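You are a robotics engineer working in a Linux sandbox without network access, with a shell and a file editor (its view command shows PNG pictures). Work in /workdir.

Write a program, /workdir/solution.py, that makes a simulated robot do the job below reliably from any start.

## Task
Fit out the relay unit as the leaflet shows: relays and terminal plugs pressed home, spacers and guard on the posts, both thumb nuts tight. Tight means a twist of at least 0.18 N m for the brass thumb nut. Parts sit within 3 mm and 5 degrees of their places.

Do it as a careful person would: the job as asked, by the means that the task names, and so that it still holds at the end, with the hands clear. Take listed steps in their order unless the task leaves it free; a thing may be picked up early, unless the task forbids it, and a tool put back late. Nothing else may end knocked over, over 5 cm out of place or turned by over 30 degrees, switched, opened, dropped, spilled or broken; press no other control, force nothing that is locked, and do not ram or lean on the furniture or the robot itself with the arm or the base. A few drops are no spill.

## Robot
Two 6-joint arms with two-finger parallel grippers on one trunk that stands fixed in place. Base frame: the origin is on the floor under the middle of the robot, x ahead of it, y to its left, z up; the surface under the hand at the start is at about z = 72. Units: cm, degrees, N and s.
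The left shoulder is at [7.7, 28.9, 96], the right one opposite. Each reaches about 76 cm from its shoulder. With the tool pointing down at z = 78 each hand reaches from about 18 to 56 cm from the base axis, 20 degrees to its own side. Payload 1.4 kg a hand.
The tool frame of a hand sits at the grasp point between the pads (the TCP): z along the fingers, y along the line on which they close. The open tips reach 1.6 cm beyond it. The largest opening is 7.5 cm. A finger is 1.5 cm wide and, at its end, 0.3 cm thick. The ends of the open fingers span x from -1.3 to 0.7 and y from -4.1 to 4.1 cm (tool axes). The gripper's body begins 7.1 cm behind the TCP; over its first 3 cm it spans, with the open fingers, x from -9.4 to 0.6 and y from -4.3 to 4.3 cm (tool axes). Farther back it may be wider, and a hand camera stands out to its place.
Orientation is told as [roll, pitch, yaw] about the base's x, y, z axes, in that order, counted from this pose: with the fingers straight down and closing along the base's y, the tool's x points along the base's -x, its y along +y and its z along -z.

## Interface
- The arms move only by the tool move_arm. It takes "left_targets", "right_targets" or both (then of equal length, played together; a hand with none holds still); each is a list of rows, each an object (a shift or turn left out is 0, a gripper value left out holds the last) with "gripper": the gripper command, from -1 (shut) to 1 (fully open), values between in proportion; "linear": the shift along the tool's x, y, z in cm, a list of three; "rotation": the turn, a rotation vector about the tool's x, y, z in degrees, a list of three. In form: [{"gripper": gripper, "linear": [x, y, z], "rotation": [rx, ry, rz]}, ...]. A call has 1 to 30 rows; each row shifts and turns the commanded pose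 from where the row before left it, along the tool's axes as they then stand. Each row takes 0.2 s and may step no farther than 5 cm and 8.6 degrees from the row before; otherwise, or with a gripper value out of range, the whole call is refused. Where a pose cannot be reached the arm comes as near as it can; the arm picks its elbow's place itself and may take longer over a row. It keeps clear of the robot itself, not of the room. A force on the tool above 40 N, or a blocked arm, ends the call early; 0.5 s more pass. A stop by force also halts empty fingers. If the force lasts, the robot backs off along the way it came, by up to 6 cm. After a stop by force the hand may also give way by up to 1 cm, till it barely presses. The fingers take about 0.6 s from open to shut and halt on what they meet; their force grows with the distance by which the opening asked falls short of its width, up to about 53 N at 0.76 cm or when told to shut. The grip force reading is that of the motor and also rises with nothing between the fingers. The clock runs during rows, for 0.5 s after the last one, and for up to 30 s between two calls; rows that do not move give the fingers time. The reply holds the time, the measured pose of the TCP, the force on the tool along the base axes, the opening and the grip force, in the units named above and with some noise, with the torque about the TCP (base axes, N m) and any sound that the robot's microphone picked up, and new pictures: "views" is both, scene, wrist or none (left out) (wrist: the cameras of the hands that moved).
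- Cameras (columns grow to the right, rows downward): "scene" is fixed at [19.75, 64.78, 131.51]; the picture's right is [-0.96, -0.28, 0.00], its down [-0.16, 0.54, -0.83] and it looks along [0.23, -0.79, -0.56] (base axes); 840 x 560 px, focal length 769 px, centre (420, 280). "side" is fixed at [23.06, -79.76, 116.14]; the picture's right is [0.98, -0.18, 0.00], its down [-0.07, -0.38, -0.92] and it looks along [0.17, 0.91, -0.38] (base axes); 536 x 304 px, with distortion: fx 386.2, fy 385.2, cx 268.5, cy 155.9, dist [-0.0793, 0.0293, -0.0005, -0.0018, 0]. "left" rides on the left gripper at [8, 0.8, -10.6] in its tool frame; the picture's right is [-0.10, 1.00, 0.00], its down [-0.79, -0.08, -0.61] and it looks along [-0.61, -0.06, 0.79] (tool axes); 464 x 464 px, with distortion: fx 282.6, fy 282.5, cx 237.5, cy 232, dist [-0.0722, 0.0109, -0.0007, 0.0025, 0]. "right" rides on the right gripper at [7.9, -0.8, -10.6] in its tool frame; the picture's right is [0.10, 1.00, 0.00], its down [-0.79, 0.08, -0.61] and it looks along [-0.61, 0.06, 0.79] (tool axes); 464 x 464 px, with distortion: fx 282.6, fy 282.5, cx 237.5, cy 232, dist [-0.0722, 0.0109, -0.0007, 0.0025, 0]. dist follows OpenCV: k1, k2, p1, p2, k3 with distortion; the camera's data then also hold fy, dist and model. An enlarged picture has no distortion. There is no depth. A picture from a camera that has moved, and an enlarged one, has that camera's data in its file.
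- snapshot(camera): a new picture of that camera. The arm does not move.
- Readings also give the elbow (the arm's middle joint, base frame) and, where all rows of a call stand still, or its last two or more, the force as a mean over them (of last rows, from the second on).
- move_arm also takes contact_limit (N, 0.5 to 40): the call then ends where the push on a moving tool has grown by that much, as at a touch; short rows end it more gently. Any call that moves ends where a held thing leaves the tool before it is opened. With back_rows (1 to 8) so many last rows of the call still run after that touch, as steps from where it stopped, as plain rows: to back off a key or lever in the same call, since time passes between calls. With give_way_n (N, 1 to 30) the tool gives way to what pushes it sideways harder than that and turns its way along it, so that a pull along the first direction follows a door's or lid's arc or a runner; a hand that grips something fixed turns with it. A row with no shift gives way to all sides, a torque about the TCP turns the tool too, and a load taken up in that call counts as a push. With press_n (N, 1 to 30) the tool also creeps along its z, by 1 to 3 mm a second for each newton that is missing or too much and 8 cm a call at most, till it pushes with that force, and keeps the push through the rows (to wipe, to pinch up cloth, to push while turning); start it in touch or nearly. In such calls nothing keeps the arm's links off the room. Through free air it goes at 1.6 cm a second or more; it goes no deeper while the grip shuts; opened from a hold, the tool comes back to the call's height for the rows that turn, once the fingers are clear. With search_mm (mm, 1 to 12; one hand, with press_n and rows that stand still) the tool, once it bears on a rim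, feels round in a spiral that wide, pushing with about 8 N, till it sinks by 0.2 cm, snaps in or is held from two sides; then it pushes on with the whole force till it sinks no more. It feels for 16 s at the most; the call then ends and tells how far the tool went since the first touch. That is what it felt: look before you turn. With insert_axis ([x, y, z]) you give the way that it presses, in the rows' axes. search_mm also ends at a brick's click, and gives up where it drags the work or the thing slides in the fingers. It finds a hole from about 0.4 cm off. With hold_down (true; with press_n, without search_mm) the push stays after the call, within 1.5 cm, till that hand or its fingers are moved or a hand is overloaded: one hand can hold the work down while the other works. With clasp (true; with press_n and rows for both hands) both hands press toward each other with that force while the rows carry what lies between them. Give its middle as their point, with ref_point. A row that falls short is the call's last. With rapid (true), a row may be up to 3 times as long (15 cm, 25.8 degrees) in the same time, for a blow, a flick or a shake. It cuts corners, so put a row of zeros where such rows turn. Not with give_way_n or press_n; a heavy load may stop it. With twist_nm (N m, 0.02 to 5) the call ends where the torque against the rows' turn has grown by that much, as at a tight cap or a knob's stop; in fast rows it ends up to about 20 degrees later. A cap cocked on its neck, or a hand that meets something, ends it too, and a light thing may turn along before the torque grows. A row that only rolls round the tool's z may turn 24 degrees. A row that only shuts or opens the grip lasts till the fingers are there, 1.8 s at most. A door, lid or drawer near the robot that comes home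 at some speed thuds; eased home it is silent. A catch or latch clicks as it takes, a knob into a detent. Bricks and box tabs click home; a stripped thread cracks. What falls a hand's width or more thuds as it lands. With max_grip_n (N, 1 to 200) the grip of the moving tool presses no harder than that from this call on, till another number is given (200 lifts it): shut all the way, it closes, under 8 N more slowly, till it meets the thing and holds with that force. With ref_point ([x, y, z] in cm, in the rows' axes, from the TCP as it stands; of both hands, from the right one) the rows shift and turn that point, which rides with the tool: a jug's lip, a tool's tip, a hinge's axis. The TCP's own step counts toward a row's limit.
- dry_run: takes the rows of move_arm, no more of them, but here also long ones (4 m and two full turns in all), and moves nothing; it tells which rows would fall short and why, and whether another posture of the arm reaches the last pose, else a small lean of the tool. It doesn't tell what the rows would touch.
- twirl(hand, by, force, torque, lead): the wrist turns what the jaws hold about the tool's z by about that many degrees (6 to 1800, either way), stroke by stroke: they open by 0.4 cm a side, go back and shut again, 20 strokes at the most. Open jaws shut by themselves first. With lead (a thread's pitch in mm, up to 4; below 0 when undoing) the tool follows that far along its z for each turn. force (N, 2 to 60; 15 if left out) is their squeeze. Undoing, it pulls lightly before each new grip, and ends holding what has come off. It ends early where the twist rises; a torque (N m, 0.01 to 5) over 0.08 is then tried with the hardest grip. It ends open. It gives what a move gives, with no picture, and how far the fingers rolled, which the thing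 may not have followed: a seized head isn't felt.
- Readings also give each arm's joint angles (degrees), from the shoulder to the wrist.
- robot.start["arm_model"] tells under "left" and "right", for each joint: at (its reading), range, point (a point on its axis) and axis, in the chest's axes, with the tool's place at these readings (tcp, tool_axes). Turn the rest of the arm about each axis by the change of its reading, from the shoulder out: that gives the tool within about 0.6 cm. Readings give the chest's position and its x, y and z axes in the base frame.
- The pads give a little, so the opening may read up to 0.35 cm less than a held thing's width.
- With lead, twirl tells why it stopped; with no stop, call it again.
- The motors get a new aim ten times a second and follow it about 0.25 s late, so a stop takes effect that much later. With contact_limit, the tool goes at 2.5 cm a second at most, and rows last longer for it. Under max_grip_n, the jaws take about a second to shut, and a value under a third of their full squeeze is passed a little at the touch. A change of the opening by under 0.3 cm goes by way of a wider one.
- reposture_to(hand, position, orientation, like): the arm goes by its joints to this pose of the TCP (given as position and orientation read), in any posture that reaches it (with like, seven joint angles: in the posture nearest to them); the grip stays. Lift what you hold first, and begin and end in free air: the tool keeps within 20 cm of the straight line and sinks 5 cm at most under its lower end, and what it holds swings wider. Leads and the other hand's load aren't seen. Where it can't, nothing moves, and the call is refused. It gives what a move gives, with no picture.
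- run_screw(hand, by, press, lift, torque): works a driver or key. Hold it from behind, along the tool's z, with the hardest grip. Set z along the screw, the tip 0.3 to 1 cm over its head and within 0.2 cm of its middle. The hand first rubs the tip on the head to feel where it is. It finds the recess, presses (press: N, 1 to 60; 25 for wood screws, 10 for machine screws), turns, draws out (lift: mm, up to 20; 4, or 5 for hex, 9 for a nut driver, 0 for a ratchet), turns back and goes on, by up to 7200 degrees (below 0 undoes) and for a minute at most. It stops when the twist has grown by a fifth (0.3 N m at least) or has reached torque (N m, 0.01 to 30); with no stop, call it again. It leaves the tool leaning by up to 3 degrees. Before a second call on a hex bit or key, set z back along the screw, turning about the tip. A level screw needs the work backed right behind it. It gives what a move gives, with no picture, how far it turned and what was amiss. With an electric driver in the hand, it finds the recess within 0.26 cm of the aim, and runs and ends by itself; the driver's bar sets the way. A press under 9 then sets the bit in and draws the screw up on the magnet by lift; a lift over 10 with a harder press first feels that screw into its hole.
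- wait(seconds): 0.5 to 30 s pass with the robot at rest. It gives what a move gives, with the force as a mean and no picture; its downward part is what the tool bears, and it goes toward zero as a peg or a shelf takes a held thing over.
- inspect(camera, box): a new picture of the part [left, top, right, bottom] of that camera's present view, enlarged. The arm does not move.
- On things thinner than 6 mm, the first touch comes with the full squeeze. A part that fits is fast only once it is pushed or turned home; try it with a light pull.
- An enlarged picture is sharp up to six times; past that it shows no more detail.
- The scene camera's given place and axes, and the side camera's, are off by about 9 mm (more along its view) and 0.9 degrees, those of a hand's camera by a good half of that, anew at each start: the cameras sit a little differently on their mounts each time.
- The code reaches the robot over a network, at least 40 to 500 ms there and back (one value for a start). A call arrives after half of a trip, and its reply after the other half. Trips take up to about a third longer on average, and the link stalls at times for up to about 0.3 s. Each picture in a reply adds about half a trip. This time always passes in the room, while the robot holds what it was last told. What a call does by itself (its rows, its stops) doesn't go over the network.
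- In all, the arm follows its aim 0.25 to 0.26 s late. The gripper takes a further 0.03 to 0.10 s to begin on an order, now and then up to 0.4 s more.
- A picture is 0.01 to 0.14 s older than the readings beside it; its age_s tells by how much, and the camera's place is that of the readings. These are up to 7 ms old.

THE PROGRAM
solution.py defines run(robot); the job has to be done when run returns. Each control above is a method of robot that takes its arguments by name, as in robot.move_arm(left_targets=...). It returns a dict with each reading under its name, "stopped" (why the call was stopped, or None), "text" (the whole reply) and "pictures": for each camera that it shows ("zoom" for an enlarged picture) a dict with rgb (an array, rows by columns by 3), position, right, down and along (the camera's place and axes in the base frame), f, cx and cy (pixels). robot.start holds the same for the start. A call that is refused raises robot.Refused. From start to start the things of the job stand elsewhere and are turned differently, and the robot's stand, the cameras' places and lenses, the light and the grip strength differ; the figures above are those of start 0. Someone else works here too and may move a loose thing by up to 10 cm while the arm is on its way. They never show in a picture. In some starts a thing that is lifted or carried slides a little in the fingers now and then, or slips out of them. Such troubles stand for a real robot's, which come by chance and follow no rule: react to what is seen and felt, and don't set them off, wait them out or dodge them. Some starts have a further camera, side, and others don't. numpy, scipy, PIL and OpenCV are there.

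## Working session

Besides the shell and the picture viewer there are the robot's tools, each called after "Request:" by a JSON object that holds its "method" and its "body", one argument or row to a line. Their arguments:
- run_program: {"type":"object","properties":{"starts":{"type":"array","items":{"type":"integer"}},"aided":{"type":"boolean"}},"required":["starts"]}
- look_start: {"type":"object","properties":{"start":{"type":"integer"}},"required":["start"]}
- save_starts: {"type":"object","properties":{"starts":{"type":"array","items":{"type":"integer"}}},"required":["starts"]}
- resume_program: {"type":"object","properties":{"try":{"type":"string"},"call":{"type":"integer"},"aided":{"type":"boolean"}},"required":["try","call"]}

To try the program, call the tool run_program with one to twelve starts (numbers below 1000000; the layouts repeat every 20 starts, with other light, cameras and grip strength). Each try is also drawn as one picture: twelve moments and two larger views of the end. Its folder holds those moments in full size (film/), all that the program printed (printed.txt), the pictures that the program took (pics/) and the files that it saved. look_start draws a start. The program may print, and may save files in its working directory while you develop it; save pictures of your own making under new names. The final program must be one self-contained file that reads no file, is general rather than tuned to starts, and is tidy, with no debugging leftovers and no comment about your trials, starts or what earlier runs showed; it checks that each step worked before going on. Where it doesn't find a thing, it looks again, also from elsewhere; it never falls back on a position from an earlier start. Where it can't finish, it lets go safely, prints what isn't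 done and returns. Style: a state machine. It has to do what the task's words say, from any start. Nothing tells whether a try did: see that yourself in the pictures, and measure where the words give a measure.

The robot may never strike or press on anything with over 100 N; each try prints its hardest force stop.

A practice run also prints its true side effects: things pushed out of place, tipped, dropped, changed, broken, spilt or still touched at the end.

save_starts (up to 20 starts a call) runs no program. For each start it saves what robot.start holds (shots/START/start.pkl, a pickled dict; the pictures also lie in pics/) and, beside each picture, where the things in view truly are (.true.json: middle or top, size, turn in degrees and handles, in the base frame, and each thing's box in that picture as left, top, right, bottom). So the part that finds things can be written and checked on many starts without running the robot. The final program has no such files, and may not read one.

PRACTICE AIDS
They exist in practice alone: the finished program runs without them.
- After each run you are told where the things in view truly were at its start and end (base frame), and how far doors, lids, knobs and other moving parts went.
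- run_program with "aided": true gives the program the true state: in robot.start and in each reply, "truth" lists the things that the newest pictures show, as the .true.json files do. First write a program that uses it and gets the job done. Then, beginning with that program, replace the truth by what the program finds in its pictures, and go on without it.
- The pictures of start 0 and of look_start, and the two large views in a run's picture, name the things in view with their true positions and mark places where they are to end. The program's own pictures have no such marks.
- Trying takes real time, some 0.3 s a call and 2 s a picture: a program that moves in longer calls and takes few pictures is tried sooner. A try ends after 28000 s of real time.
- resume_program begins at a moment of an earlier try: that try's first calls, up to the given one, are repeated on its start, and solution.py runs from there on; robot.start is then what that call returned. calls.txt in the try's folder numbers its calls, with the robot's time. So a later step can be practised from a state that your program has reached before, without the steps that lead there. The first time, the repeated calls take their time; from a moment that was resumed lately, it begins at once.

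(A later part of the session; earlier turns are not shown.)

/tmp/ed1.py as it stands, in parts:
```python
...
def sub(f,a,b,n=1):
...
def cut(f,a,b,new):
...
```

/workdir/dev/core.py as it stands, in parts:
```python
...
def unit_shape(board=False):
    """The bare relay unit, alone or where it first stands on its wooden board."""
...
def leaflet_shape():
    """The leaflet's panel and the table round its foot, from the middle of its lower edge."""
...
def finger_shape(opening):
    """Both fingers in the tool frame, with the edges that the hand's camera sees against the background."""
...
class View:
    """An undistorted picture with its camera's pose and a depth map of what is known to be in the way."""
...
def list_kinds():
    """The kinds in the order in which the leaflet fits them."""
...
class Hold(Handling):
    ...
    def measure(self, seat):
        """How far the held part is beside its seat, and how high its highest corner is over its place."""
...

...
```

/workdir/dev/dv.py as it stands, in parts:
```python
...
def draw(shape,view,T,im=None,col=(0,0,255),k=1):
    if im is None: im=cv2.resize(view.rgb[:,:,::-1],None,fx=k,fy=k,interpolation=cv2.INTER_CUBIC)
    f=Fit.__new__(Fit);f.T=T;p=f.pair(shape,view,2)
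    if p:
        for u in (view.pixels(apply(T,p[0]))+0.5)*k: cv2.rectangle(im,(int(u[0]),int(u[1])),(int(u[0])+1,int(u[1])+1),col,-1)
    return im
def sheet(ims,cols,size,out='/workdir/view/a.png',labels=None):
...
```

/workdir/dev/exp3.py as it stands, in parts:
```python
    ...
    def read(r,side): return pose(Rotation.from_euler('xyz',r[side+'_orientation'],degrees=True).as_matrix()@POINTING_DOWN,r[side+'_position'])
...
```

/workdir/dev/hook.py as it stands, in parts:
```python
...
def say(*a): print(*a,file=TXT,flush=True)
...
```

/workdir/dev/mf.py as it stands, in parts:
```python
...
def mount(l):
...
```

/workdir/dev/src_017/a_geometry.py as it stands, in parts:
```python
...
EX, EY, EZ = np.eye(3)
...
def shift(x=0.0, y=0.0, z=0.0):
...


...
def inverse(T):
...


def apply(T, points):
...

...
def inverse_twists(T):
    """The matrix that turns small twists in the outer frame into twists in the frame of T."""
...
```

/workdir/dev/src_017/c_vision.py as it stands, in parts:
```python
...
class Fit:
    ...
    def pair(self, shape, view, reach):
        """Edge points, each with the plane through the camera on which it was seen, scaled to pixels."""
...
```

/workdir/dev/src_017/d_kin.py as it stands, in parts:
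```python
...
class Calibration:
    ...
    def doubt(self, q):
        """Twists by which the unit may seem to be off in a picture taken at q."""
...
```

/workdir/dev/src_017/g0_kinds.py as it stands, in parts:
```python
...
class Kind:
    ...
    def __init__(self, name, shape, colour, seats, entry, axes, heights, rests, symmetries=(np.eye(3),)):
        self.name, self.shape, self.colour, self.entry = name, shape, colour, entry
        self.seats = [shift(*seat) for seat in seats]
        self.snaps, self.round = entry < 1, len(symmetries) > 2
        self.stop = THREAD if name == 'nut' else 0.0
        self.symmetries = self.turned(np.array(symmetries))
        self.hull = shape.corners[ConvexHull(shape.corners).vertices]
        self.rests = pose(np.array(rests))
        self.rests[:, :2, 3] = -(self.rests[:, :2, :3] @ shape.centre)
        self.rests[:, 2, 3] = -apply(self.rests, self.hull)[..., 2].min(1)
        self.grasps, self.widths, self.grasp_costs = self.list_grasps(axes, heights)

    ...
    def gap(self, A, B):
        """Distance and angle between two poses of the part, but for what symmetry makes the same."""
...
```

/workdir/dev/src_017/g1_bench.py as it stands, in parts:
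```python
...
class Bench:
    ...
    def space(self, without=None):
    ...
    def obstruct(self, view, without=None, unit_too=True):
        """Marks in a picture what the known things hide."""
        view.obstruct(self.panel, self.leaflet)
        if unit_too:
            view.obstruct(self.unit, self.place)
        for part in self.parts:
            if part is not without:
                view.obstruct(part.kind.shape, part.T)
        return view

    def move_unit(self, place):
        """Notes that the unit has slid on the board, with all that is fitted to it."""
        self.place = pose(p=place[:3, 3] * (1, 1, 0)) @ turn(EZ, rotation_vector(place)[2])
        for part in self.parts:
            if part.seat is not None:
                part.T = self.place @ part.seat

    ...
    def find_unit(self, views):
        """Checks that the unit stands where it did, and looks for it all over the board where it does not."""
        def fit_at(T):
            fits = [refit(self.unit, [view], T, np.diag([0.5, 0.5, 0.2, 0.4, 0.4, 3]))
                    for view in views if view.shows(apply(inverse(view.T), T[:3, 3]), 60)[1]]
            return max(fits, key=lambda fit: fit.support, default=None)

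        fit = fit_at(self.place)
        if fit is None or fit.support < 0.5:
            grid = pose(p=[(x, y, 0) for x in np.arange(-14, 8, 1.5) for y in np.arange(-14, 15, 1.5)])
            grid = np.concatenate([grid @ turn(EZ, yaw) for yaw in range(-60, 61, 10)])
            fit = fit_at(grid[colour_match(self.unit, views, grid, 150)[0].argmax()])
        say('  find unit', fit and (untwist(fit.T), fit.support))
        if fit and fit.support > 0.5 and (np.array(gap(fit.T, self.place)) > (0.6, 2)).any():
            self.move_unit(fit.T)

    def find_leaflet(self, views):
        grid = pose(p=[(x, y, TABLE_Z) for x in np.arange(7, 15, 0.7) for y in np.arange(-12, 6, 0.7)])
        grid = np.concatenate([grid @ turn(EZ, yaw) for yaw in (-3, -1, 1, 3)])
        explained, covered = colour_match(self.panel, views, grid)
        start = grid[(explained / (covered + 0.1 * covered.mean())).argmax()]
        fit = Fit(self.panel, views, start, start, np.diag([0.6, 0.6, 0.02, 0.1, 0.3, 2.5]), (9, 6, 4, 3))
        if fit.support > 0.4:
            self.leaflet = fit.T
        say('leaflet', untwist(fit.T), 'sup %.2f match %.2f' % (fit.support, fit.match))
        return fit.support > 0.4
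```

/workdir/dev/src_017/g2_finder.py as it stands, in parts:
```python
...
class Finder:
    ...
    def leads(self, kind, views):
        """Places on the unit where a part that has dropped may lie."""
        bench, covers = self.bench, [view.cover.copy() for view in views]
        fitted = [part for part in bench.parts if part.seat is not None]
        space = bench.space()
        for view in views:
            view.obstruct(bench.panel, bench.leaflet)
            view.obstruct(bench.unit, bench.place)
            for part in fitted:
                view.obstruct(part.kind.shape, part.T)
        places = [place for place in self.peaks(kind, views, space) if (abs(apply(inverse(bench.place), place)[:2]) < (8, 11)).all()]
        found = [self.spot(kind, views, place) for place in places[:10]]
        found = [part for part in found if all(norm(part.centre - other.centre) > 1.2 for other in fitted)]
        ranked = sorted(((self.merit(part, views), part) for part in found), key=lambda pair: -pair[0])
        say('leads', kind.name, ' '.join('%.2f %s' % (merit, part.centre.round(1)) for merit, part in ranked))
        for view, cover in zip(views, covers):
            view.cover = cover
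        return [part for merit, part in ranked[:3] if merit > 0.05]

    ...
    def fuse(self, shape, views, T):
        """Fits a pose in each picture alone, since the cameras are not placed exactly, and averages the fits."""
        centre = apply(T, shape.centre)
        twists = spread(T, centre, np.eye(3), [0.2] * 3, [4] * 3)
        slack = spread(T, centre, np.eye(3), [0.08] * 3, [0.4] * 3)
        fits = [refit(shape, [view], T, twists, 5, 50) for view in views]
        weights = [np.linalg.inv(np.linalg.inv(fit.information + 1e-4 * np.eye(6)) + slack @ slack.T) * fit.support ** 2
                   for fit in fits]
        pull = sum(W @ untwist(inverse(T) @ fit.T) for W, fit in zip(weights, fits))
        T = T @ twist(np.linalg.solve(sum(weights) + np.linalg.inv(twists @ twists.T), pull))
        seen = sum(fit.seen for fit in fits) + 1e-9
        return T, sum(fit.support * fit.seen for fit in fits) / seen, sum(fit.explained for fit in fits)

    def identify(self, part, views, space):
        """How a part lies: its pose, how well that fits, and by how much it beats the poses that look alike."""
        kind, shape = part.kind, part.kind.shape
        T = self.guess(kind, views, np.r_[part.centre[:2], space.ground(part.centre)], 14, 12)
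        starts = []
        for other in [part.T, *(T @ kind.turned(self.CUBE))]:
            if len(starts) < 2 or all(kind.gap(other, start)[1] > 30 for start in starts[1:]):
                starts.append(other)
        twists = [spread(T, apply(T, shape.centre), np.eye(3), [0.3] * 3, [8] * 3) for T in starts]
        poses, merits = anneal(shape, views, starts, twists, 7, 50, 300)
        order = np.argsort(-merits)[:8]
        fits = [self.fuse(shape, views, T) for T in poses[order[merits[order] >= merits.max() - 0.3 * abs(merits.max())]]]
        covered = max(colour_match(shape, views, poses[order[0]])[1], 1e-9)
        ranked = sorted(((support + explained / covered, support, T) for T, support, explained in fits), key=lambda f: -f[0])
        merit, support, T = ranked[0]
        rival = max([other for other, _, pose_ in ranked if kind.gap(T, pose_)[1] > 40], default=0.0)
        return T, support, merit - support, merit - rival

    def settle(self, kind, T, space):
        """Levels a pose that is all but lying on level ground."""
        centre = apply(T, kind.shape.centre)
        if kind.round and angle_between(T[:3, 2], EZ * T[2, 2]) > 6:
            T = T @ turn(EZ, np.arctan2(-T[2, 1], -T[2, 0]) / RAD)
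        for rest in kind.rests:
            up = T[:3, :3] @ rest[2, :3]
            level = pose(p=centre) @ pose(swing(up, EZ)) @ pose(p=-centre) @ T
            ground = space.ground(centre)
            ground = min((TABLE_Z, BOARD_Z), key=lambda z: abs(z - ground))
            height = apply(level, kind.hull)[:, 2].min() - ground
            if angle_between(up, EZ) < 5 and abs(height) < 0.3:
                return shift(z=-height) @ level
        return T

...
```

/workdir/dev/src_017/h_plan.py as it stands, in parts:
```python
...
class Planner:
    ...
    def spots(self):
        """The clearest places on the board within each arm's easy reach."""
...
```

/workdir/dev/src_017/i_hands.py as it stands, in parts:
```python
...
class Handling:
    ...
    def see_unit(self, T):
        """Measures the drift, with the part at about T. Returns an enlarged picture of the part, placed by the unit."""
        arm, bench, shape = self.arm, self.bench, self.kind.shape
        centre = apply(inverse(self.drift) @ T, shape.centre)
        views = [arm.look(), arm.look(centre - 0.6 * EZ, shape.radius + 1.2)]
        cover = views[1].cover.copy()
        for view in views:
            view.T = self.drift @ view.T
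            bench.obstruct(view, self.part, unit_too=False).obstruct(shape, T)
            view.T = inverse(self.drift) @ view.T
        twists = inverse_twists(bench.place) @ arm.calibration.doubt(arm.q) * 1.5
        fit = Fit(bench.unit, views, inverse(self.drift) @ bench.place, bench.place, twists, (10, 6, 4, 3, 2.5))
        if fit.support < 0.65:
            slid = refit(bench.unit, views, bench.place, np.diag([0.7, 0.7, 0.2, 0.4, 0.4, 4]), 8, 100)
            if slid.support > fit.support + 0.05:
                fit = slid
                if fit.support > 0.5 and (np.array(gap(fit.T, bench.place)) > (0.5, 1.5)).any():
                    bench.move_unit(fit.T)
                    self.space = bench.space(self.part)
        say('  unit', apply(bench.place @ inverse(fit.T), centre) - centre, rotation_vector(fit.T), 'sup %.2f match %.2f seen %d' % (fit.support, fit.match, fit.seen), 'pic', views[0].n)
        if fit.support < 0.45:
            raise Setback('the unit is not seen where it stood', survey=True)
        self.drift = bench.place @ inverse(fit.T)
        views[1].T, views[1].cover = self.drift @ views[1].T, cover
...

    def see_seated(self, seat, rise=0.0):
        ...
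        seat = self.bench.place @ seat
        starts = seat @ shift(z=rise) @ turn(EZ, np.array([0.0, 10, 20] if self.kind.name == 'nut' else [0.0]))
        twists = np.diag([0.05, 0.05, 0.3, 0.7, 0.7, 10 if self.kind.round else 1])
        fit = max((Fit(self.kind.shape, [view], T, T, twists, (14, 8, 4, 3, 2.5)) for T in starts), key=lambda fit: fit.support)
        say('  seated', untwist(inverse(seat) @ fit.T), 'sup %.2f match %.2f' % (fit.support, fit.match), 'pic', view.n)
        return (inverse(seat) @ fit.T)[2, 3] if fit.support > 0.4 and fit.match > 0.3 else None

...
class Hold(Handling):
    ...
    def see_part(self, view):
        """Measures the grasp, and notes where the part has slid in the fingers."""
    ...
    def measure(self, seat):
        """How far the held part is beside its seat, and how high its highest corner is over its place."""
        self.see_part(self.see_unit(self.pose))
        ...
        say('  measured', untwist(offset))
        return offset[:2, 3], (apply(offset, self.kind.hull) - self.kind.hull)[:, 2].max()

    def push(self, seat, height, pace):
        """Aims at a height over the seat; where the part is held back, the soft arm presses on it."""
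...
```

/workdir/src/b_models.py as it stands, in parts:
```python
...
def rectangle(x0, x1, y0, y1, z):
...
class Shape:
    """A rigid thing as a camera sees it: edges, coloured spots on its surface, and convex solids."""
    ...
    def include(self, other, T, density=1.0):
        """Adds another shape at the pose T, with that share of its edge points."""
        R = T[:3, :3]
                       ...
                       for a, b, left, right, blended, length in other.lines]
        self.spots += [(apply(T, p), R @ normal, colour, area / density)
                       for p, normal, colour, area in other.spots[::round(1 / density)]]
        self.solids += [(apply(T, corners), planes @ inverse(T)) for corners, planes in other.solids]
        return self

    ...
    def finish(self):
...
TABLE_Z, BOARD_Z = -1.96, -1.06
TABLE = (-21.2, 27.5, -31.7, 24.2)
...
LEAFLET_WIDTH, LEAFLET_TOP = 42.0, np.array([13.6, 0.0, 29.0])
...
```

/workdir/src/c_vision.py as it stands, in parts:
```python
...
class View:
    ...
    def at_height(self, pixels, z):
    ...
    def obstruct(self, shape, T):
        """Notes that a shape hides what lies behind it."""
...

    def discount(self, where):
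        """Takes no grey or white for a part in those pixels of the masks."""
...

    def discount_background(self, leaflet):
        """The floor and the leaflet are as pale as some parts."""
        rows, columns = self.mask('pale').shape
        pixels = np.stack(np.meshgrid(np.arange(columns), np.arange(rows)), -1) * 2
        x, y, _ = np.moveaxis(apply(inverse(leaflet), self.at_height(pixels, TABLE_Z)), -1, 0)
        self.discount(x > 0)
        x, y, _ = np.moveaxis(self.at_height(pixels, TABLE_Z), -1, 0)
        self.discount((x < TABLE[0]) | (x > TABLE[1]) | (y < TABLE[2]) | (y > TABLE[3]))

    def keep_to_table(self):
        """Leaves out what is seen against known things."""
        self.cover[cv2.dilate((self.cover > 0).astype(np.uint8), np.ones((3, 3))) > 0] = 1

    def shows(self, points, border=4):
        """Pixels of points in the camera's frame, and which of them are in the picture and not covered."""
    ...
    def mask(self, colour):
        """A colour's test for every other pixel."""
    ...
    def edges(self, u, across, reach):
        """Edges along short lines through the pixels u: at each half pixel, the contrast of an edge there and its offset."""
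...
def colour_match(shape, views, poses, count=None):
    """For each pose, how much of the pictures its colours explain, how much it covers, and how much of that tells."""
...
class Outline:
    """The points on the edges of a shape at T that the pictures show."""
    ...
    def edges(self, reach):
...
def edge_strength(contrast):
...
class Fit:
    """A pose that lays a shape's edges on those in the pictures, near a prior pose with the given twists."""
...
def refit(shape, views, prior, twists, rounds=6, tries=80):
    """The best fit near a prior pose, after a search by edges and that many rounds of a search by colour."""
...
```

```bash
cd /workdir; cat > /tmp/e.py <<'E'
exec(open('/tmp/ed1.py').read())
f='b_models.py'
sub(f,"""colour, area / density)
                       for p, normal, colour, area in other.spots[::round(1 / density)]]""","""colour, area / density ** 2)
                       for p, normal, colour, area in other.spots[::round(density ** -2)]]""")
sub(f,"with that share of its edge points","with its points that much thinned out")
f='c_vision.py'
cut(f,"    def discount(self","    def keep_to_table",'''    def discount_background(self, leaflet):
        """Takes no grey or white that is seen against the floor or the leaflet for a part."""
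        rows, columns = self.mask('pale').shape
        pixels = np.stack(np.meshgrid(np.arange(columns), np.arange(rows)), -1) * 2
        x, y, _ = np.moveaxis(self.at_height(pixels, TABLE_Z), -1, 0)
        pale = (x < TABLE[0]) | (x > TABLE[1]) | (y < TABLE[2]) | (y > TABLE[3])
        M, normal = inverse(leaflet) @ self.T, np.cross(LEAFLET_TOP, EY)
        rays = self.rays(pixels) @ M[:3, :3].T
        _, y, z = np.moveaxis(M[:3, 3] - rays * (M[:3, 3] @ normal / np.minimum(rays @ normal, -1e-3))[..., None], -1, 0)
        pale |= (abs(y) < LEAFLET_WIDTH / 2 + 0.3) & (z > -0.3) & (z < LEAFLET_TOP[2])
        for colour in ('pale', 'metal'):
            self.mask(colour)[pale] = np.minimum(self.mask(colour)[pale], 0)

''')
f='g0_kinds.py'
sub(f,"""        self.snaps, self.round = entry < 1, len(symmetries) > 2
""","""        self.snaps, self.round = entry < 1, len(symmetries) > 2
        self.snug = self.snaps or name == 'spacer'
""")
f='g1_bench.py'
sub(f,"""        view.obstruct(self.panel, self.leaflet)
        if unit_too:""","""        view.obstruct(self.panel, self.leaflet)
        view.discount_background(self.leaflet)
        if unit_too:""")
sub(f,"""    def move_unit(self, place):""","""    def mount(self, part, seat):
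        \"\"\"Notes that a part is fitted; one that has no play counts to the unit's shape from now on.\"\"\"
        part.seat, part.T = seat, self.place @ seat
        if part.kind.snug:
            self.unit = Shape().include(self.unit, np.eye(4)).include(part.kind.shape, seat, 0.5).finish()

    def move_unit(self, place):""")
sub(f,"explained, covered = colour_match(self.panel","explained, covered, _ = colour_match(self.panel")
sub(f,"(np.array(gap(fit.T, self.place)) > (0.6, 2))","(np.array(gap(fit.T, self.place)) > (0.8, 2))")
f='g2_finder.py'
sub(f,"""            view.obstruct(bench.panel, bench.leaflet)
            view.obstruct(bench.unit, bench.place)
""","""            view.obstruct(bench.panel, bench.leaflet)
            view.discount_background(bench.leaflet)
            view.obstruct(bench.unit, bench.place)
""")
sub(f,"abs(height) < 0.3","abs(height) < 0.45")
sub(f,"""        return T, sum(fit.support * fit.seen for fit in fits) / seen, sum(fit.explained for fit in fits)""",
"""        support, match = np.array([(fit.support, fit.match) for fit in fits]).T @ [fit.seen / seen for fit in fits]
        return T, support, match, sum(fit.explained for fit in fits)""")
sub(f,"""        ranked = sorted(((support + explained / covered, support, T) for T, support, explained in fits), key=lambda f: -f[0])
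        merit, support, T = ranked[0]
        rival = max([other for other, _, pose_ in ranked if kind.gap(T, pose_)[1] > 40], default=0.0)
        return T, support, merit - support, merit - rival""","""        merits = [support + explained / covered for _, support, _, explained in fits]
        T, support, match, _ = fits[np.argmax(merits)]
        rival = max([merit for merit, fit in zip(merits, fits) if kind.gap(T, fit[0])[1] > 40], default=0.0)
        return T, support, match, max(merits) - rival""")
f='i_hands.py'
cut(f,"        twists = inverse_twists(bench.place)","        say('  unit'","""        doubt = inverse_twists(bench.place) @ arm.calibration.doubt(arm.q)
        twists = np.linalg.cholesky(2 * doubt @ doubt.T + np.diag([0.15, 0.15, 0.05, 0.05, 0.05, 0.3]) ** 2)
        fit = refit(bench.unit, views, bench.place, twists, 0)
        if fit.support < 0.65:
            slid = refit(bench.unit, views, bench.place, np.diag([0.7, 0.7, 0.2, 0.4, 0.4, 4]), 8, 100)
            fit = slid if slid.support > fit.support + 0.05 else fit
        if fit.support > 0.6 and (np.array(gap(fit.T, bench.place)) > (0.9, 1.5)).any():
            bench.move_unit(fit.T)
            self.space = bench.space(self.part)
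""")
cut(f,"        starts = seat @ shift(z=rise)","        say('  seated'","""        fit = refit(self.kind.shape, [view], seat @ shift(z=rise), np.diag([0.06, 0.06, 0.3, 0.7, 0.7, 1]), 0)
""")
sub(f,"""        return (inverse(seat) @ fit.T)[2, 3] if fit.support > 0.4 and fit.match > 0.3 else None""",
"""        return self.height_of(inverse(seat) @ fit.T) if fit.support > 0.5 and fit.match > 0.3 else None

    def height_of(self, offset):
        \"\"\"How high a part with this offset from its seat stands; of a tilted one, the higher end counts.\"\"\"
        return max(offset[2, 3], (apply(offset, self.kind.hull) - self.kind.hull)[:, 2].max() - 0.1)""")
sub(f,"""and how high its highest corner is over its place""","""and how high over it""")
sub(f,"""(apply(offset, self.kind.hull) - self.kind.hull)[:, 2].max()

    def push""","""self.height_of(offset)

    def push""")
E
python3 /tmp/e.py; python3 dev/build.py; python3 - <<'E'
import re
s=open('/workdir/dev/dv.py').read()
s=s.replace("""    f=Fit.__new__(Fit);f.T=T;p=f.pair(shape,view,2)
    if p:
        for u in (view.pixels(apply(T,p[0]))+0.5)*k:""","""    o=Outline(shape,[view],T)
    if o.views:
        for u in (view.pixels(apply(T,o.points))+0.5)*k:""")
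open('/workdir/dev/dv.py','w').write(s)
E
cat dev/t16.py | head -40; cat dev/f3.py | head -30
```

```text
from dv import *
exec(open('truth.py').read())
import sys
kinds=list_kinds();print([len(k.grasps) for k in kinds])
class R: pass
def lean(T): return -np.arcsin(T[2,0])/RAD
def yaw(T): return np.arctan2(-T[0,1],T[1,1])/RAD
for n in map(int,sys.argv[1:]):
    r=R();r.start=pickle.load(open(f'../shots/{n}/start.pkl','rb'));b=Bench(r);O,b.parts,b.leaflet=truth_parts(truth_things(n),kinds)
    for a in b.arms: a.calibration.origin=O
    print('layout',n)
    for k in kinds:
        for seat in k.seats:
            p=[p for p in b.parts if p.kind is k and p.seat is None][0];t=time.time();s=f'{k.name} {p.centre} tilt {p.tilt}:'
            for it in range(4):
                pl=Planner(b,p,[seat]);g=pl.first_grasp()
                if g is None: s+=' NONE';break
                T,fin=pl.destination(*g);A,B=p.T@g[1],T@g[1];s+=f' | {pl.total:.1f} {g[0].side[0]} w{g[2]:.1f} ({yaw(A):.0f},{lean(A):.0f})->({yaw(B):.0f},{lean(B):.0f})';p.T=T
                if fin: break
                s+=f' at {T[:2,3]}'
            p.T=p.seat=seat;print(s,'%.1fs'%(time.time()-t))
from dv import *
import core,sys
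exec(open('truth.py').read())
core.say=lambda *a: None
class R: pass
rows=[];labels=[]
for spec in sys.argv[2:]:
    n,name,x,y=spec.split(':');n=int(n);run=glob.glob(f'../runs/{sys.argv[1]}_start{n}')[0]
    L=load(run);r=R();r.start=pickle.load(open(f'../shots/{n%20}/start.pkl','rb'));b=Bench(r);O,TP,LF=truth_parts(truth_things(n),b.kinds)
    U={l['n']:l['camera'] for l in L if l['kind']=='unit'};V=[]
    for l in L:
        if l['kind']=='pic' and l['point'] is None:
            v=view_of(l);v.obstruct(finger_shape(7.5),l['tool']);v.T=U.get(l['n'],v.T);V.append(v)
    p=min([p for p in TP if p.kind.name.startswith(name)],key=lambda p:norm(p.centre[:2]-(float(x),float(y))))
    V=[v for v in V if v.shows(apply(inverse(v.T),p.centre))[1]][:5];ims=[]
    for v in V:
        u=v.pixels(p.centre);h=45;im=cv2.getRectSubPix(v.rgb,(2*h,2*h),tuple(u))[:,:,::-1]
        m=cv2.resize(v.mask(p.kind.colour).astype(np.float32),None,fx=2,fy=2);m=cv2.getRectSubPix(m,(2*h,2*h),tuple(u));m=np.repeat(((m+1)*127).astype(np.uint8)[...,None],3,2)
        ims+=[im.copy(),m]
    while len(ims)<10: ims.append(np.zeros((90,90,3),np.uint8))
    rows+=ims;labels+=[spec]+['']*9
sheet(rows,10,140,labels=labels)
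```

```bash
cd /workdir/dev; cat > rp.py <<'E'
"offline: restore checkpoints, serve logged pictures"
import sys,os,re,glob,pickle,time
G={'__name__':'sol'};os.makedirs('/tmp/rp',exist_ok=True);here=os.getcwd();src=open('core.py').read()+open('hook.py').read();os.chdir('/tmp/rp');exec(src,G);os.chdir(here)
globals().update({k:v for k,v in G.items() if not k.startswith('__')})
OUT=[]
G['say']=lambda *a:OUT.append(' '.join(map(str,a)))
def load(run):
    out=[]
    with open(f'{run}/log.pkl','rb') as f:
        while True:
            try: out.append(pickle.load(f))
            except EOFError: return out
def view_of(l):
    v=View(dict(rgb=cv2.imdecode(l['png'],1),f=l['f'],cx=l['c'][0]+.5,cy=l['c'][1]+.5),l['T'],l['grey']);v.n=l['n'];v.obstruct(finger_shape(l['width']),l['tool']);return v
def serve(arm,P,ns):
    ns=list(ns);arm.q,arm.width=P[ns[0]]['q'],P[ns[0]]['width']
    arm.look=lambda *a:view_of(P[ns.pop(0)])
def job_of(run,n):
    job=pickle.load(open(f'{run}/cp{n}.pkl','rb'))[1][0];b=job.bench
    new={k.name:k for k in list_kinds()}
    for k in b.kinds: k.__dict__.update(new[k.name].__dict__)
    b.unit,b.panel,b.fixture=unit_shape(),leaflet_shape(),unit_shape(True)
    for p in b.parts:
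        if p.seat is not None: b.mount(p,p.seat)
    return job
def sections(run):
    sec=[]
    for l in open(run+'/out.txt'):
        if l.startswith('## '): sec.append([l.strip(),None,[]])
        elif l.startswith('checkpoint'): sec[-1][1]=int(l.split()[1])
        else: sec[-1][2].append(l.rstrip())
    return sec
E
cat > r1.py <<'E'
from rp import *
run=glob.glob('../runs/'+sys.argv[1])[0];P={l['n']:l for l in load(run) if l['kind']=='pic'}
for i,(title,cp,lines) in enumerate(sections(run)):
    if not re.search('INSERT ('+sys.argv[2]+')',title): continue
    if len(sys.argv)>3 and str(cp) not in sys.argv[3:]: continue
    job=job_of(run,cp);h=job.hold;seat=inverse(job.bench.place)@job.target;print(title,cp);pushed=False
    for j,l in enumerate(lines):
        if l.startswith('  push'): pushed=l.split()[1]
        if l.startswith('  unit') and j+2<len(lines) and lines[j+2].startswith('  measured'):
            n=int(l.split()[-1])
            if pushed or j<1:
                serve(h.arm,P,[n,n+1]);OUT.clear();t=time.process_time()
                try: h.measure(seat)
                except Setback as e: print(e)
                f=lambda L:'u'+re.search(r'sup (\S+)',L[0])[1]+' h'+re.search(r'sup (\S+)',L[1])[1]+' '+L[2][11:]
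                if len(OUT)>2: print(n,f'{str(pushed):6s}',f(lines[j:j+3]),' -> ',f(OUT),'%.1fs'%(time.process_time()-t))
            pushed=False
E
python3 r1.py 017_start5 guard
```

```text
## INSERT guard clock 1325 903
375 False  u0.59 h0.78 [0.10 0.26 4.25 0.52 0.04 0.15]  ->  u0.92 h0.78 [-0.15 0.26 4.31 0.70 -0.02 0.28] 0.5s
381 0.90   u0.85 h0.89 [-0.03 -0.15 1.64 -0.34 -0.07 0.19]  ->  u0.89 h0.90 [-0.04 -0.40 1.66 -0.06 -0.07 0.17] 0.6s
385 0.90   u0.84 h0.90 [-0.01 -0.07 1.63 -0.41 -0.09 -0.19]  ->  u0.90 h0.90 [-0.03 -0.32 1.67 -0.12 -0.20 -0.17] 0.6s
389 0.90   u0.88 h0.89 [0.09 0.00 1.63 -0.40 -0.44 0.03]  ->  u0.92 h0.89 [0.07 -0.25 1.67 -0.11 -0.53 0.06] 0.6s
393 0.90   u0.81 h0.89 [-0.01 0.14 1.56 -0.35 -0.18 0.05]  ->  u0.90 h0.89 [-0.04 -0.10 1.60 -0.04 -0.31 0.12] 0.6s
397 0.90   u0.86 h0.90 [-0.02 -0.08 1.09 -0.28 -0.29 -0.02]  ->  u0.92 h0.90 [-0.03 -0.10 1.11 -0.06 -0.34 -0.06] 0.6s
399 -0.30  u0.86 h0.90 [-0.05 -0.09 0.45 -0.36 -0.52 0.02]  ->  u0.90 h0.90 [-0.05 -0.10 0.47 -0.14 -0.47 0.02] 0.6s
401 -1.00  u0.86 h0.89 [-0.02 -0.13 0.40 0.00 -0.00 0.00]  ->  u0.91 h0.90 [-0.04 -0.10 0.44 0.12 -0.16 0.03] 0.6s
## INSERT guard clock 1476 1006
411 False  u0.86 h0.57 [-0.03 0.36 4.49 -0.89 0.47 -0.20]  ->  u0.89 h0.59 [0.01 0.63 4.45 -1.84 0.81 -0.32] 0.5s
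417 0.90   u0.81 h0.63 [-0.06 0.03 1.64 0.30 0.39 0.10]  ->  u0.86 h0.66 [-0.06 0.41 1.66 0.01 0.34 0.10] 0.5s
421 0.90   u0.79 h0.64 [-0.06 0.01 1.64 0.25 0.60 -0.05]  ->  u0.88 h0.66 [-0.05 0.39 1.66 0.04 0.59 0.02] 0.5s
425 0.90   u0.85 h0.64 [-0.18 0.11 1.62 0.15 0.25 0.09]  ->  u0.87 h0.67 [-0.16 0.42 1.67 -0.00 0.78 0.16] 0.5s
429 0.90   u0.80 h0.62 [-0.04 0.09 1.63 0.18 0.53 -0.13]  ->  u0.88 h0.65 [-0.04 0.47 1.66 -0.01 0.45 -0.06] 0.5s
433 0.90   u0.78 h0.64 [-0.02 0.11 1.64 0.27 0.47 -0.10]  ->  u0.85 h0.66 [-0.02 0.49 1.66 -0.02 0.33 -0.07] 0.5s
437 0.90   u0.81 h0.65 [-0.02 0.02 1.64 0.22 0.58 -0.24]  ->  u0.87 h0.66 [-0.02 0.35 1.66 0.02 0.53 -0.17] 0.5s
441 0.90   u0.81 h0.65 [-0.09 0.03 1.63 0.24 0.62 -0.15]  ->  u0.85 h0.65 [-0.09 0.40 1.65 0.03 0.58 -0.11] 0.5s
445 0.90   u0.83 h0.64 [0.07 0.05 1.64 0.24 0.21 0.06]  ->  u0.90 h0.66 [0.10 0.32 1.67 -0.03 0.30 0.12] 0.5s
449 0.90   u0.81 h0.64 [-0.05 -0.03 1.64 0.32 0.39 0.08]  ->  u0.87 h0.66 [-0.04 0.33 1.66 0.07 0.41 0.14] 0.5s
453 0.90   u0.84 h0.65 [-0.24 -0.02 1.65 0.23 0.62 -0.05]  ->  u0.89 h0.69 [-0.22 0.30 1.69 0.06 1.18 0.05] 0.5s
## INSERT guard clock 1618 1125
459 False  u0.88 h0.72 [0.16 0.01 4.23 -0.38 -0.07 -0.15]  ->  u0.93 h0.74 [0.19 0.45 4.25 -0.55 -0.08 -0.07] 0.5s
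465 0.90   u0.94 h0.89 [-0.15 0.28 1.65 0.40 0.71 -0.22]  ->  u0.91 h0.91 [-0.14 0.31 1.68 0.10 0.68 -0.17] 0.5s
469 0.90   u0.91 h0.95 [-0.12 -0.08 1.02 0.09 0.40 0.18]  ->  u0.91 h0.93 [-0.09 -0.06 1.06 -0.16 0.18 0.20] 0.5s
471 -0.30  u0.87 h0.91 [-0.12 -0.03 0.05 -0.02 -0.22 0.14]  ->  u0.90 h0.92 [-0.12 -0.05 0.08 -0.17 0.01 0.09] 0.6s
```

```bash
cd /workdir/dev; (python3 r1.py 017_start0 'relay|.*plug' > a.txt &  python3 r1.py 017_start5 'relay|.*plug|nut' > b.txt; wait); cat a.txt b.txt | awk '$2=="-0.90" || $2<-1 || /##/ || /not/' | cut -c1-140 | sed 's/ 0\.[0-9]s$//' | awk '/##/{n=0} {if(n++<5) print}'
```

```text
## INSERT relay clock 86 44
26 -0.90  u0.89 h0.70 [-0.00 0.04 0.50 1.38 -0.21 -0.22]  ->  u0.89 h0.73 [-0.00 0.01 0.53 1.34 0.03 -0.24]
32 -0.90  u0.89 h0.70 [0.00 0.02 0.50 -0.01 -0.03 -0.25]  ->  u0.90 h0.70 [0.00 0.02 0.50 -0.04 -0.06 -0.25]
42 -0.90  u0.88 h0.71 [0.10 -0.13 0.67 -0.14 -0.78 -0.61]  ->  u0.88 h0.74 [0.09 -0.14 0.68 0.02 -0.67 -0.61]
48 -0.90  u0.89 h0.71 [0.00 0.03 0.49 0.08 -0.32 -0.23]  ->  u0.89 h0.71 [0.00 0.03 0.49 0.16 -0.30 -0.24]
## INSERT relay clock 265 182
90 -0.90  u0.79 h0.59 [0.03 -0.02 0.56 -0.11 0.10 0.39]  ->  u0.80 h0.57 [0.04 -0.03 0.61 -3.09 0.13 0.94]
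96 -0.90  u0.78 h0.56 [0.02 -0.04 0.57 -0.28 -0.41 -0.02]  ->  u0.79 h0.64 [0.03 -0.04 0.63 -3.28 -0.50 0.60]
102 -0.90  u0.79 h0.56 [0.02 -0.05 0.55 -0.22 -0.41 0.17]  ->  u0.80 h0.63 [0.03 -0.04 0.60 -3.17 -0.50 0.79]
108 -0.90  u0.79 h0.57 [0.02 -0.03 0.56 -0.40 -0.60 0.37]  ->  u0.80 h0.65 [0.03 -0.03 0.61 -3.34 -0.70 0.98]
## INSERT relay clock 464 331
158 -0.90  u0.78 h0.70 [0.14 -0.18 0.51 0.06 -0.16 -0.19]  ->  u0.76 h0.57 [0.16 -0.19 0.53 0.07 -1.07 -0.72]
164 -0.90  u0.78 h0.68 [0.06 0.16 0.34 0.07 -0.31 0.26]  ->  u0.79 h0.68 [0.04 0.14 0.44 1.52 -1.00 -0.14]
166 -3.90  u0.75 h0.71 [0.05 0.16 -0.27 -1.08 0.24 0.66]  ->  u0.74 h0.71 [0.05 0.15 -0.17 0.24 -0.20 0.35]
## INSERT relay clock 557 389
182 -0.90  u0.85 h0.78 [0.16 0.03 0.51 -0.68 -0.96 -0.35]  ->  u0.83 h0.86 [0.01 0.01 0.55 -0.72 1.17 0.03]
188 -0.90  u0.83 h0.76 [0.17 0.01 0.52 -0.09 -0.41 -0.18]  ->  u0.82 h0.90 [0.03 -0.00 0.55 -0.15 1.75 0.26]
194 -0.90  u0.83 h0.74 [0.17 0.01 0.52 0.10 -0.32 0.08]  ->  u0.83 h0.84 [0.03 -0.01 0.55 -0.03 1.86 0.44]
200 -0.90  u0.83 h0.76 [0.17 0.01 0.58 -0.17 -0.39 -0.03]  ->  u0.83 h0.88 [0.01 0.00 0.62 -0.18 1.78 0.21]
## INSERT relay clock 748 535
260 -0.90  u0.90 h0.58 [0.00 -0.01 0.51 0.21 0.10 -0.41]  ->  u0.81 h0.58 [0.02 -0.00 0.49 0.19 0.16 -0.39]
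266 -0.90  u0.87 h0.56 [0.02 0.03 0.55 0.19 -0.33 -0.06]  ->  u0.81 h0.54 [0.02 -0.00 0.57 -0.01 -0.26 -0.12]
272 -0.90  u0.88 h0.59 [0.01 -0.01 0.56 0.16 -0.08 -0.52]  ->  u0.81 h0.57 [0.02 -0.02 0.57 0.03 0.05 -0.59]
278 -0.90  u0.89 h0.57 [0.01 -0.02 0.55 0.69 0.17 -0.30]  ->  u0.80 h0.57 [0.02 -0.04 0.57 -0.01 0.19 -0.39]
## INSERT relay clock 929 672
308 -0.90  u0.86 h0.65 [0.16 0.04 0.55 0.03 -0.78 -0.11]  ->  u0.84 h0.83 [0.02 0.01 0.53 -0.43 0.67 -0.01]
314 -0.90  u0.88 h0.65 [0.14 0.03 0.61 -0.01 -1.52 -0.03]  ->  u0.86 h0.87 [0.02 0.01 0.57 -0.42 0.38 0.05]
320 -0.90  u0.86 h0.69 [0.18 0.05 0.50 0.05 0.18 -0.10]  ->  u0.83 h0.86 [0.01 0.01 0.54 -0.58 0.66 -0.13]
326 -0.90  u0.87 h0.62 [0.15 0.04 0.57 -0.21 -0.85 0.05]  ->  u0.85 h0.87 [0.02 0.01 0.54 -0.79 0.83 0.08]
## INSERT relay clock 1118 818
374 -0.90  u0.89 h0.85 [-0.03 0.00 0.53 0.08 0.06 -0.14]  ->  u0.86 h0.85 [-0.02 0.00 0.52 0.04 0.04 -0.17]
380 -0.90  u0.88 h0.85 [-0.03 0.00 0.49 -0.05 0.17 -0.05]  ->  u0.84 h0.84 [-0.01 0.00 0.47 -0.11 0.15 -0.08]
382 -3.30  u0.89 h0.85 [-0.04 0.01 0.03 -0.68 -0.24 -0.05]  ->  u0.85 h0.85 [-0.02 0.00 0.01 -0.78 -0.25 -0.11]
## INSERT orange plug clock 1241 896
403 -0.90  u0.85 h0.81 [-0.03 -0.02 0.56 -0.36 0.55 0.25]  ->  u0.85 h0.90 [0.13 0.00 0.48 -0.19 -0.20 0.38]
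405 -3.90  u0.83 h0.89 [0.14 -0.01 -0.07 -0.26 -0.89 0.67]  ->  u0.81 h0.92 [0.11 -0.01 -0.06 -0.36 -0.72 0.61]
## INSERT green plug clock 1310 942
422 -0.90  u0.88 h0.87 [0.04 0.02 0.55 -0.42 -0.70 0.05]  ->  u0.89 h0.88 [0.03 0.01 0.55 -0.42 -0.68 0.04]
424 -2.70  u0.87 h0.88 [0.04 0.01 0.08 -0.54 -0.56 0.48]  ->  u0.88 h0.88 [0.02 0.01 0.08 -0.58 -0.58 0.46]
## INSERT blue plug clock 1372 984
440 -0.90  u0.89 h0.92 [0.06 0.02 0.45 0.19 -0.09 0.08]  ->  u0.89 h0.92 [0.07 0.02 0.45 0.19 -0.06 0.12]
442 -3.30  u0.89 h0.87 [0.09 0.02 -0.05 -0.04 -0.10 0.12]  ->  u0.86 h0.87 [0.09 0.02 -0.06 -0.02 -0.10 0.12]
## INSERT relay clock 72 44
26 -0.90  u0.95 h0.58 [0.00 0.03 0.49 -0.01 -0.07 0.27]  ->  u0.95 h0.64 [0.00 -0.10 0.45 -1.68 0.43 0.38]
28 -3.30  u0.94 h0.61 [0.00 0.03 0.02 -0.26 0.03 0.24]  ->  u0.94 h0.61 [0.02 -0.19 -0.05 -2.13 -0.57 -0.32]
## INSERT relay clock 127 87
44 -0.90  u0.90 h0.77 [0.02 -0.03 0.50 -0.19 -0.26 0.19]  ->  u0.88 h0.76 [0.02 -0.04 0.50 -0.15 -0.31 0.29]
50 -0.90  u0.91 h0.76 [0.02 -0.04 0.48 -0.17 -0.23 0.14]  ->  u0.90 h0.77 [0.02 -0.04 0.49 -0.13 -0.31 0.25]
52 -3.30  u0.92 h0.71 [0.01 -0.04 -0.04 -0.17 -0.51 0.33]  ->  u0.90 h0.72 [0.01 -0.04 -0.04 -0.15 -0.56 0.46]
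## INSERT relay clock 197 142
68 -0.90  u0.94 h0.56 [-0.03 0.04 0.55 -0.06 -0.40 0.26]  ->  u0.83 h0.60 [0.02 0.04 0.56 -2.49 -1.05 -0.49]
78 -0.90  u0.94 h0.60 [-0.02 0.13 0.55 -0.46 -0.07 -0.05]  ->  u0.83 h0.58 [-0.03 0.01 0.52 -0.51 -0.25 0.20]
84 -0.90  u0.93 h0.60 [-0.03 0.04 0.55 -0.16 -0.27 0.16]  ->  u0.81 h0.60 [-0.02 0.10 0.58 0.06 -0.27 -0.01]
94 -0.90  u0.93 h0.61 [0.27 -0.38 0.72 -1.13 -0.59 0.23]  ->  u0.82 h0.64 [0.27 -0.39 0.72 -0.96 -0.59 0.23]
## INSERT relay clock 369 286
132 -0.90  u0.89 h0.67 [0.01 0.05 0.50 1.12 -0.52 -0.41]  ->  u0.86 h0.69 [-0.00 0.06 0.49 1.03 0.22 -0.27]
138 -0.90  u0.90 h0.64 [0.01 0.05 0.53 1.03 -0.45 -0.36]  ->  u0.87 h0.71 [-0.00 0.05 0.53 0.54 0.27 -0.25]
144 -0.90  u0.74 h0.69 [0.03 -0.32 0.50 1.52 -0.40 -0.54]  ->  u0.87 h0.70 [0.01 0.01 0.52 1.73 -0.55 -0.69]
150 -0.90  u0.89 h0.67 [0.01 0.03 0.53 1.23 -0.33 -0.29]  ->  u0.87 h0.71 [0.00 0.03 0.53 0.14 -0.29 0.01]
## INSERT relay clock 536 432
198 -0.90  u0.87 h0.71 [0.00 0.07 0.47 0.07 -0.21 -0.04]  ->  u0.86 h0.72 [0.00 0.07 0.48 0.04 -0.29 -0.26]
200 -3.90  u0.85 h0.76 [0.00 0.06 -0.03 0.30 -0.67 -0.08]  ->  u0.84 h0.76 [0.01 0.05 -0.03 0.25 -0.72 -0.31]
## INSERT orange plug clock 601 478
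## INSERT orange plug clock 686 538
239 -0.90  u0.83 h0.88 [0.18 -0.00 0.37 0.42 -0.09 0.11]  ->  u0.82 h0.81 [0.19 0.00 0.36 0.43 -0.10 0.17]
241 -2.10  u0.81 h0.86 [0.16 -0.01 -0.06 0.42 0.00 -0.22]  ->  u0.80 h0.87 [0.17 -0.01 -0.07 0.48 0.04 -0.09]
## INSERT green plug clock 789 602
261 -0.90  u0.75 h0.96 [0.21 -0.05 0.74 -0.34 -0.42 0.08]  ->  u0.76 h0.94 [0.21 -0.04 0.76 -0.25 -0.31 0.10]
267 -0.90  u0.84 h0.98 [-0.01 -0.04 0.52 -0.19 -0.24 0.18]  ->  u0.81 h0.98 [-0.01 -0.04 0.55 0.04 0.04 0.22]
269 -2.70  u0.86 h0.98 [-0.01 0.04 -0.02 0.09 0.02 0.45]  ->  u0.80 h0.98 [-0.02 0.03 0.02 0.34 0.38 0.56]
## INSERT blue plug clock 855 656
285 -0.90  u0.77 h0.94 [0.02 -0.13 0.45 -0.26 -0.09 -0.15]  ->  u0.73 h0.94 [0.01 -0.12 0.45 -0.12 -0.21 -0.15]
287 -3.30  u0.78 h0.93 [0.02 -0.20 -0.11 -0.09 -0.61 0.18]  ->  u0.74 h0.97 [0.02 -0.08 -0.05 -0.28 -0.35 0.23]
## INSERT nut clock 1707 1191
## INSERT nut clock 1805 1259
```

```bash
cd /workdir/dev; cat > r2.py <<'E'
from rp import *
from dv import sheet
def draw(shape,view,T,im=None,col=(0,0,255),k=1):
    if im is None: im=cv2.resize(view.rgb[:,:,::-1],None,fx=k,fy=k,interpolation=cv2.INTER_CUBIC)
    o=Outline(shape,[view],T)
    if o.views:
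        c,off=o.edges(1.5);good=(edge_strength(c)*(abs(off)<1.2)).max(1)
        for u,g in zip((view.pixels(apply(T,o.points))+0.5)*k,good): cv2.rectangle(im,(int(u[0]),int(u[1])),(int(u[0])+1,int(u[1])+1),(0,int(255*g),255-int(255*g)),-1)
    return im
ims=[];labels=[];cache={}
for spec in sys.argv[1:]:
    r,n=spec.split(':');n=int(n);run=glob.glob('../runs/'+r)[0]
    if run not in cache: cache[run]={l['n']:l for l in load(run) if l['kind']=='pic'}
    P=cache[run]
    title,cp,lines=next(s for s in sections(run) if any(l.endswith('pic %d'%n) for l in s[2]))
    job=job_of(run,cp);h=job.hold;seat=inverse(job.bench.place)@job.target
    for _ in range(2):
        serve(h.arm,P,[n,n+1]);OUT.clear();v=h.see_unit(h.pose);h.see_part(v)
    ims.append(draw(h.kind.shape,v,h.pose));labels.append(spec+'\n'+OUT[1][10:].replace('|','\n'))
sheet(ims,3,500,labels=labels)
E
python3 r2.py 017_start0:90 017_start5:26 017_start5:68 017_start0:164 017_start5:417 017_start5:239
```

```text
(no output)
```

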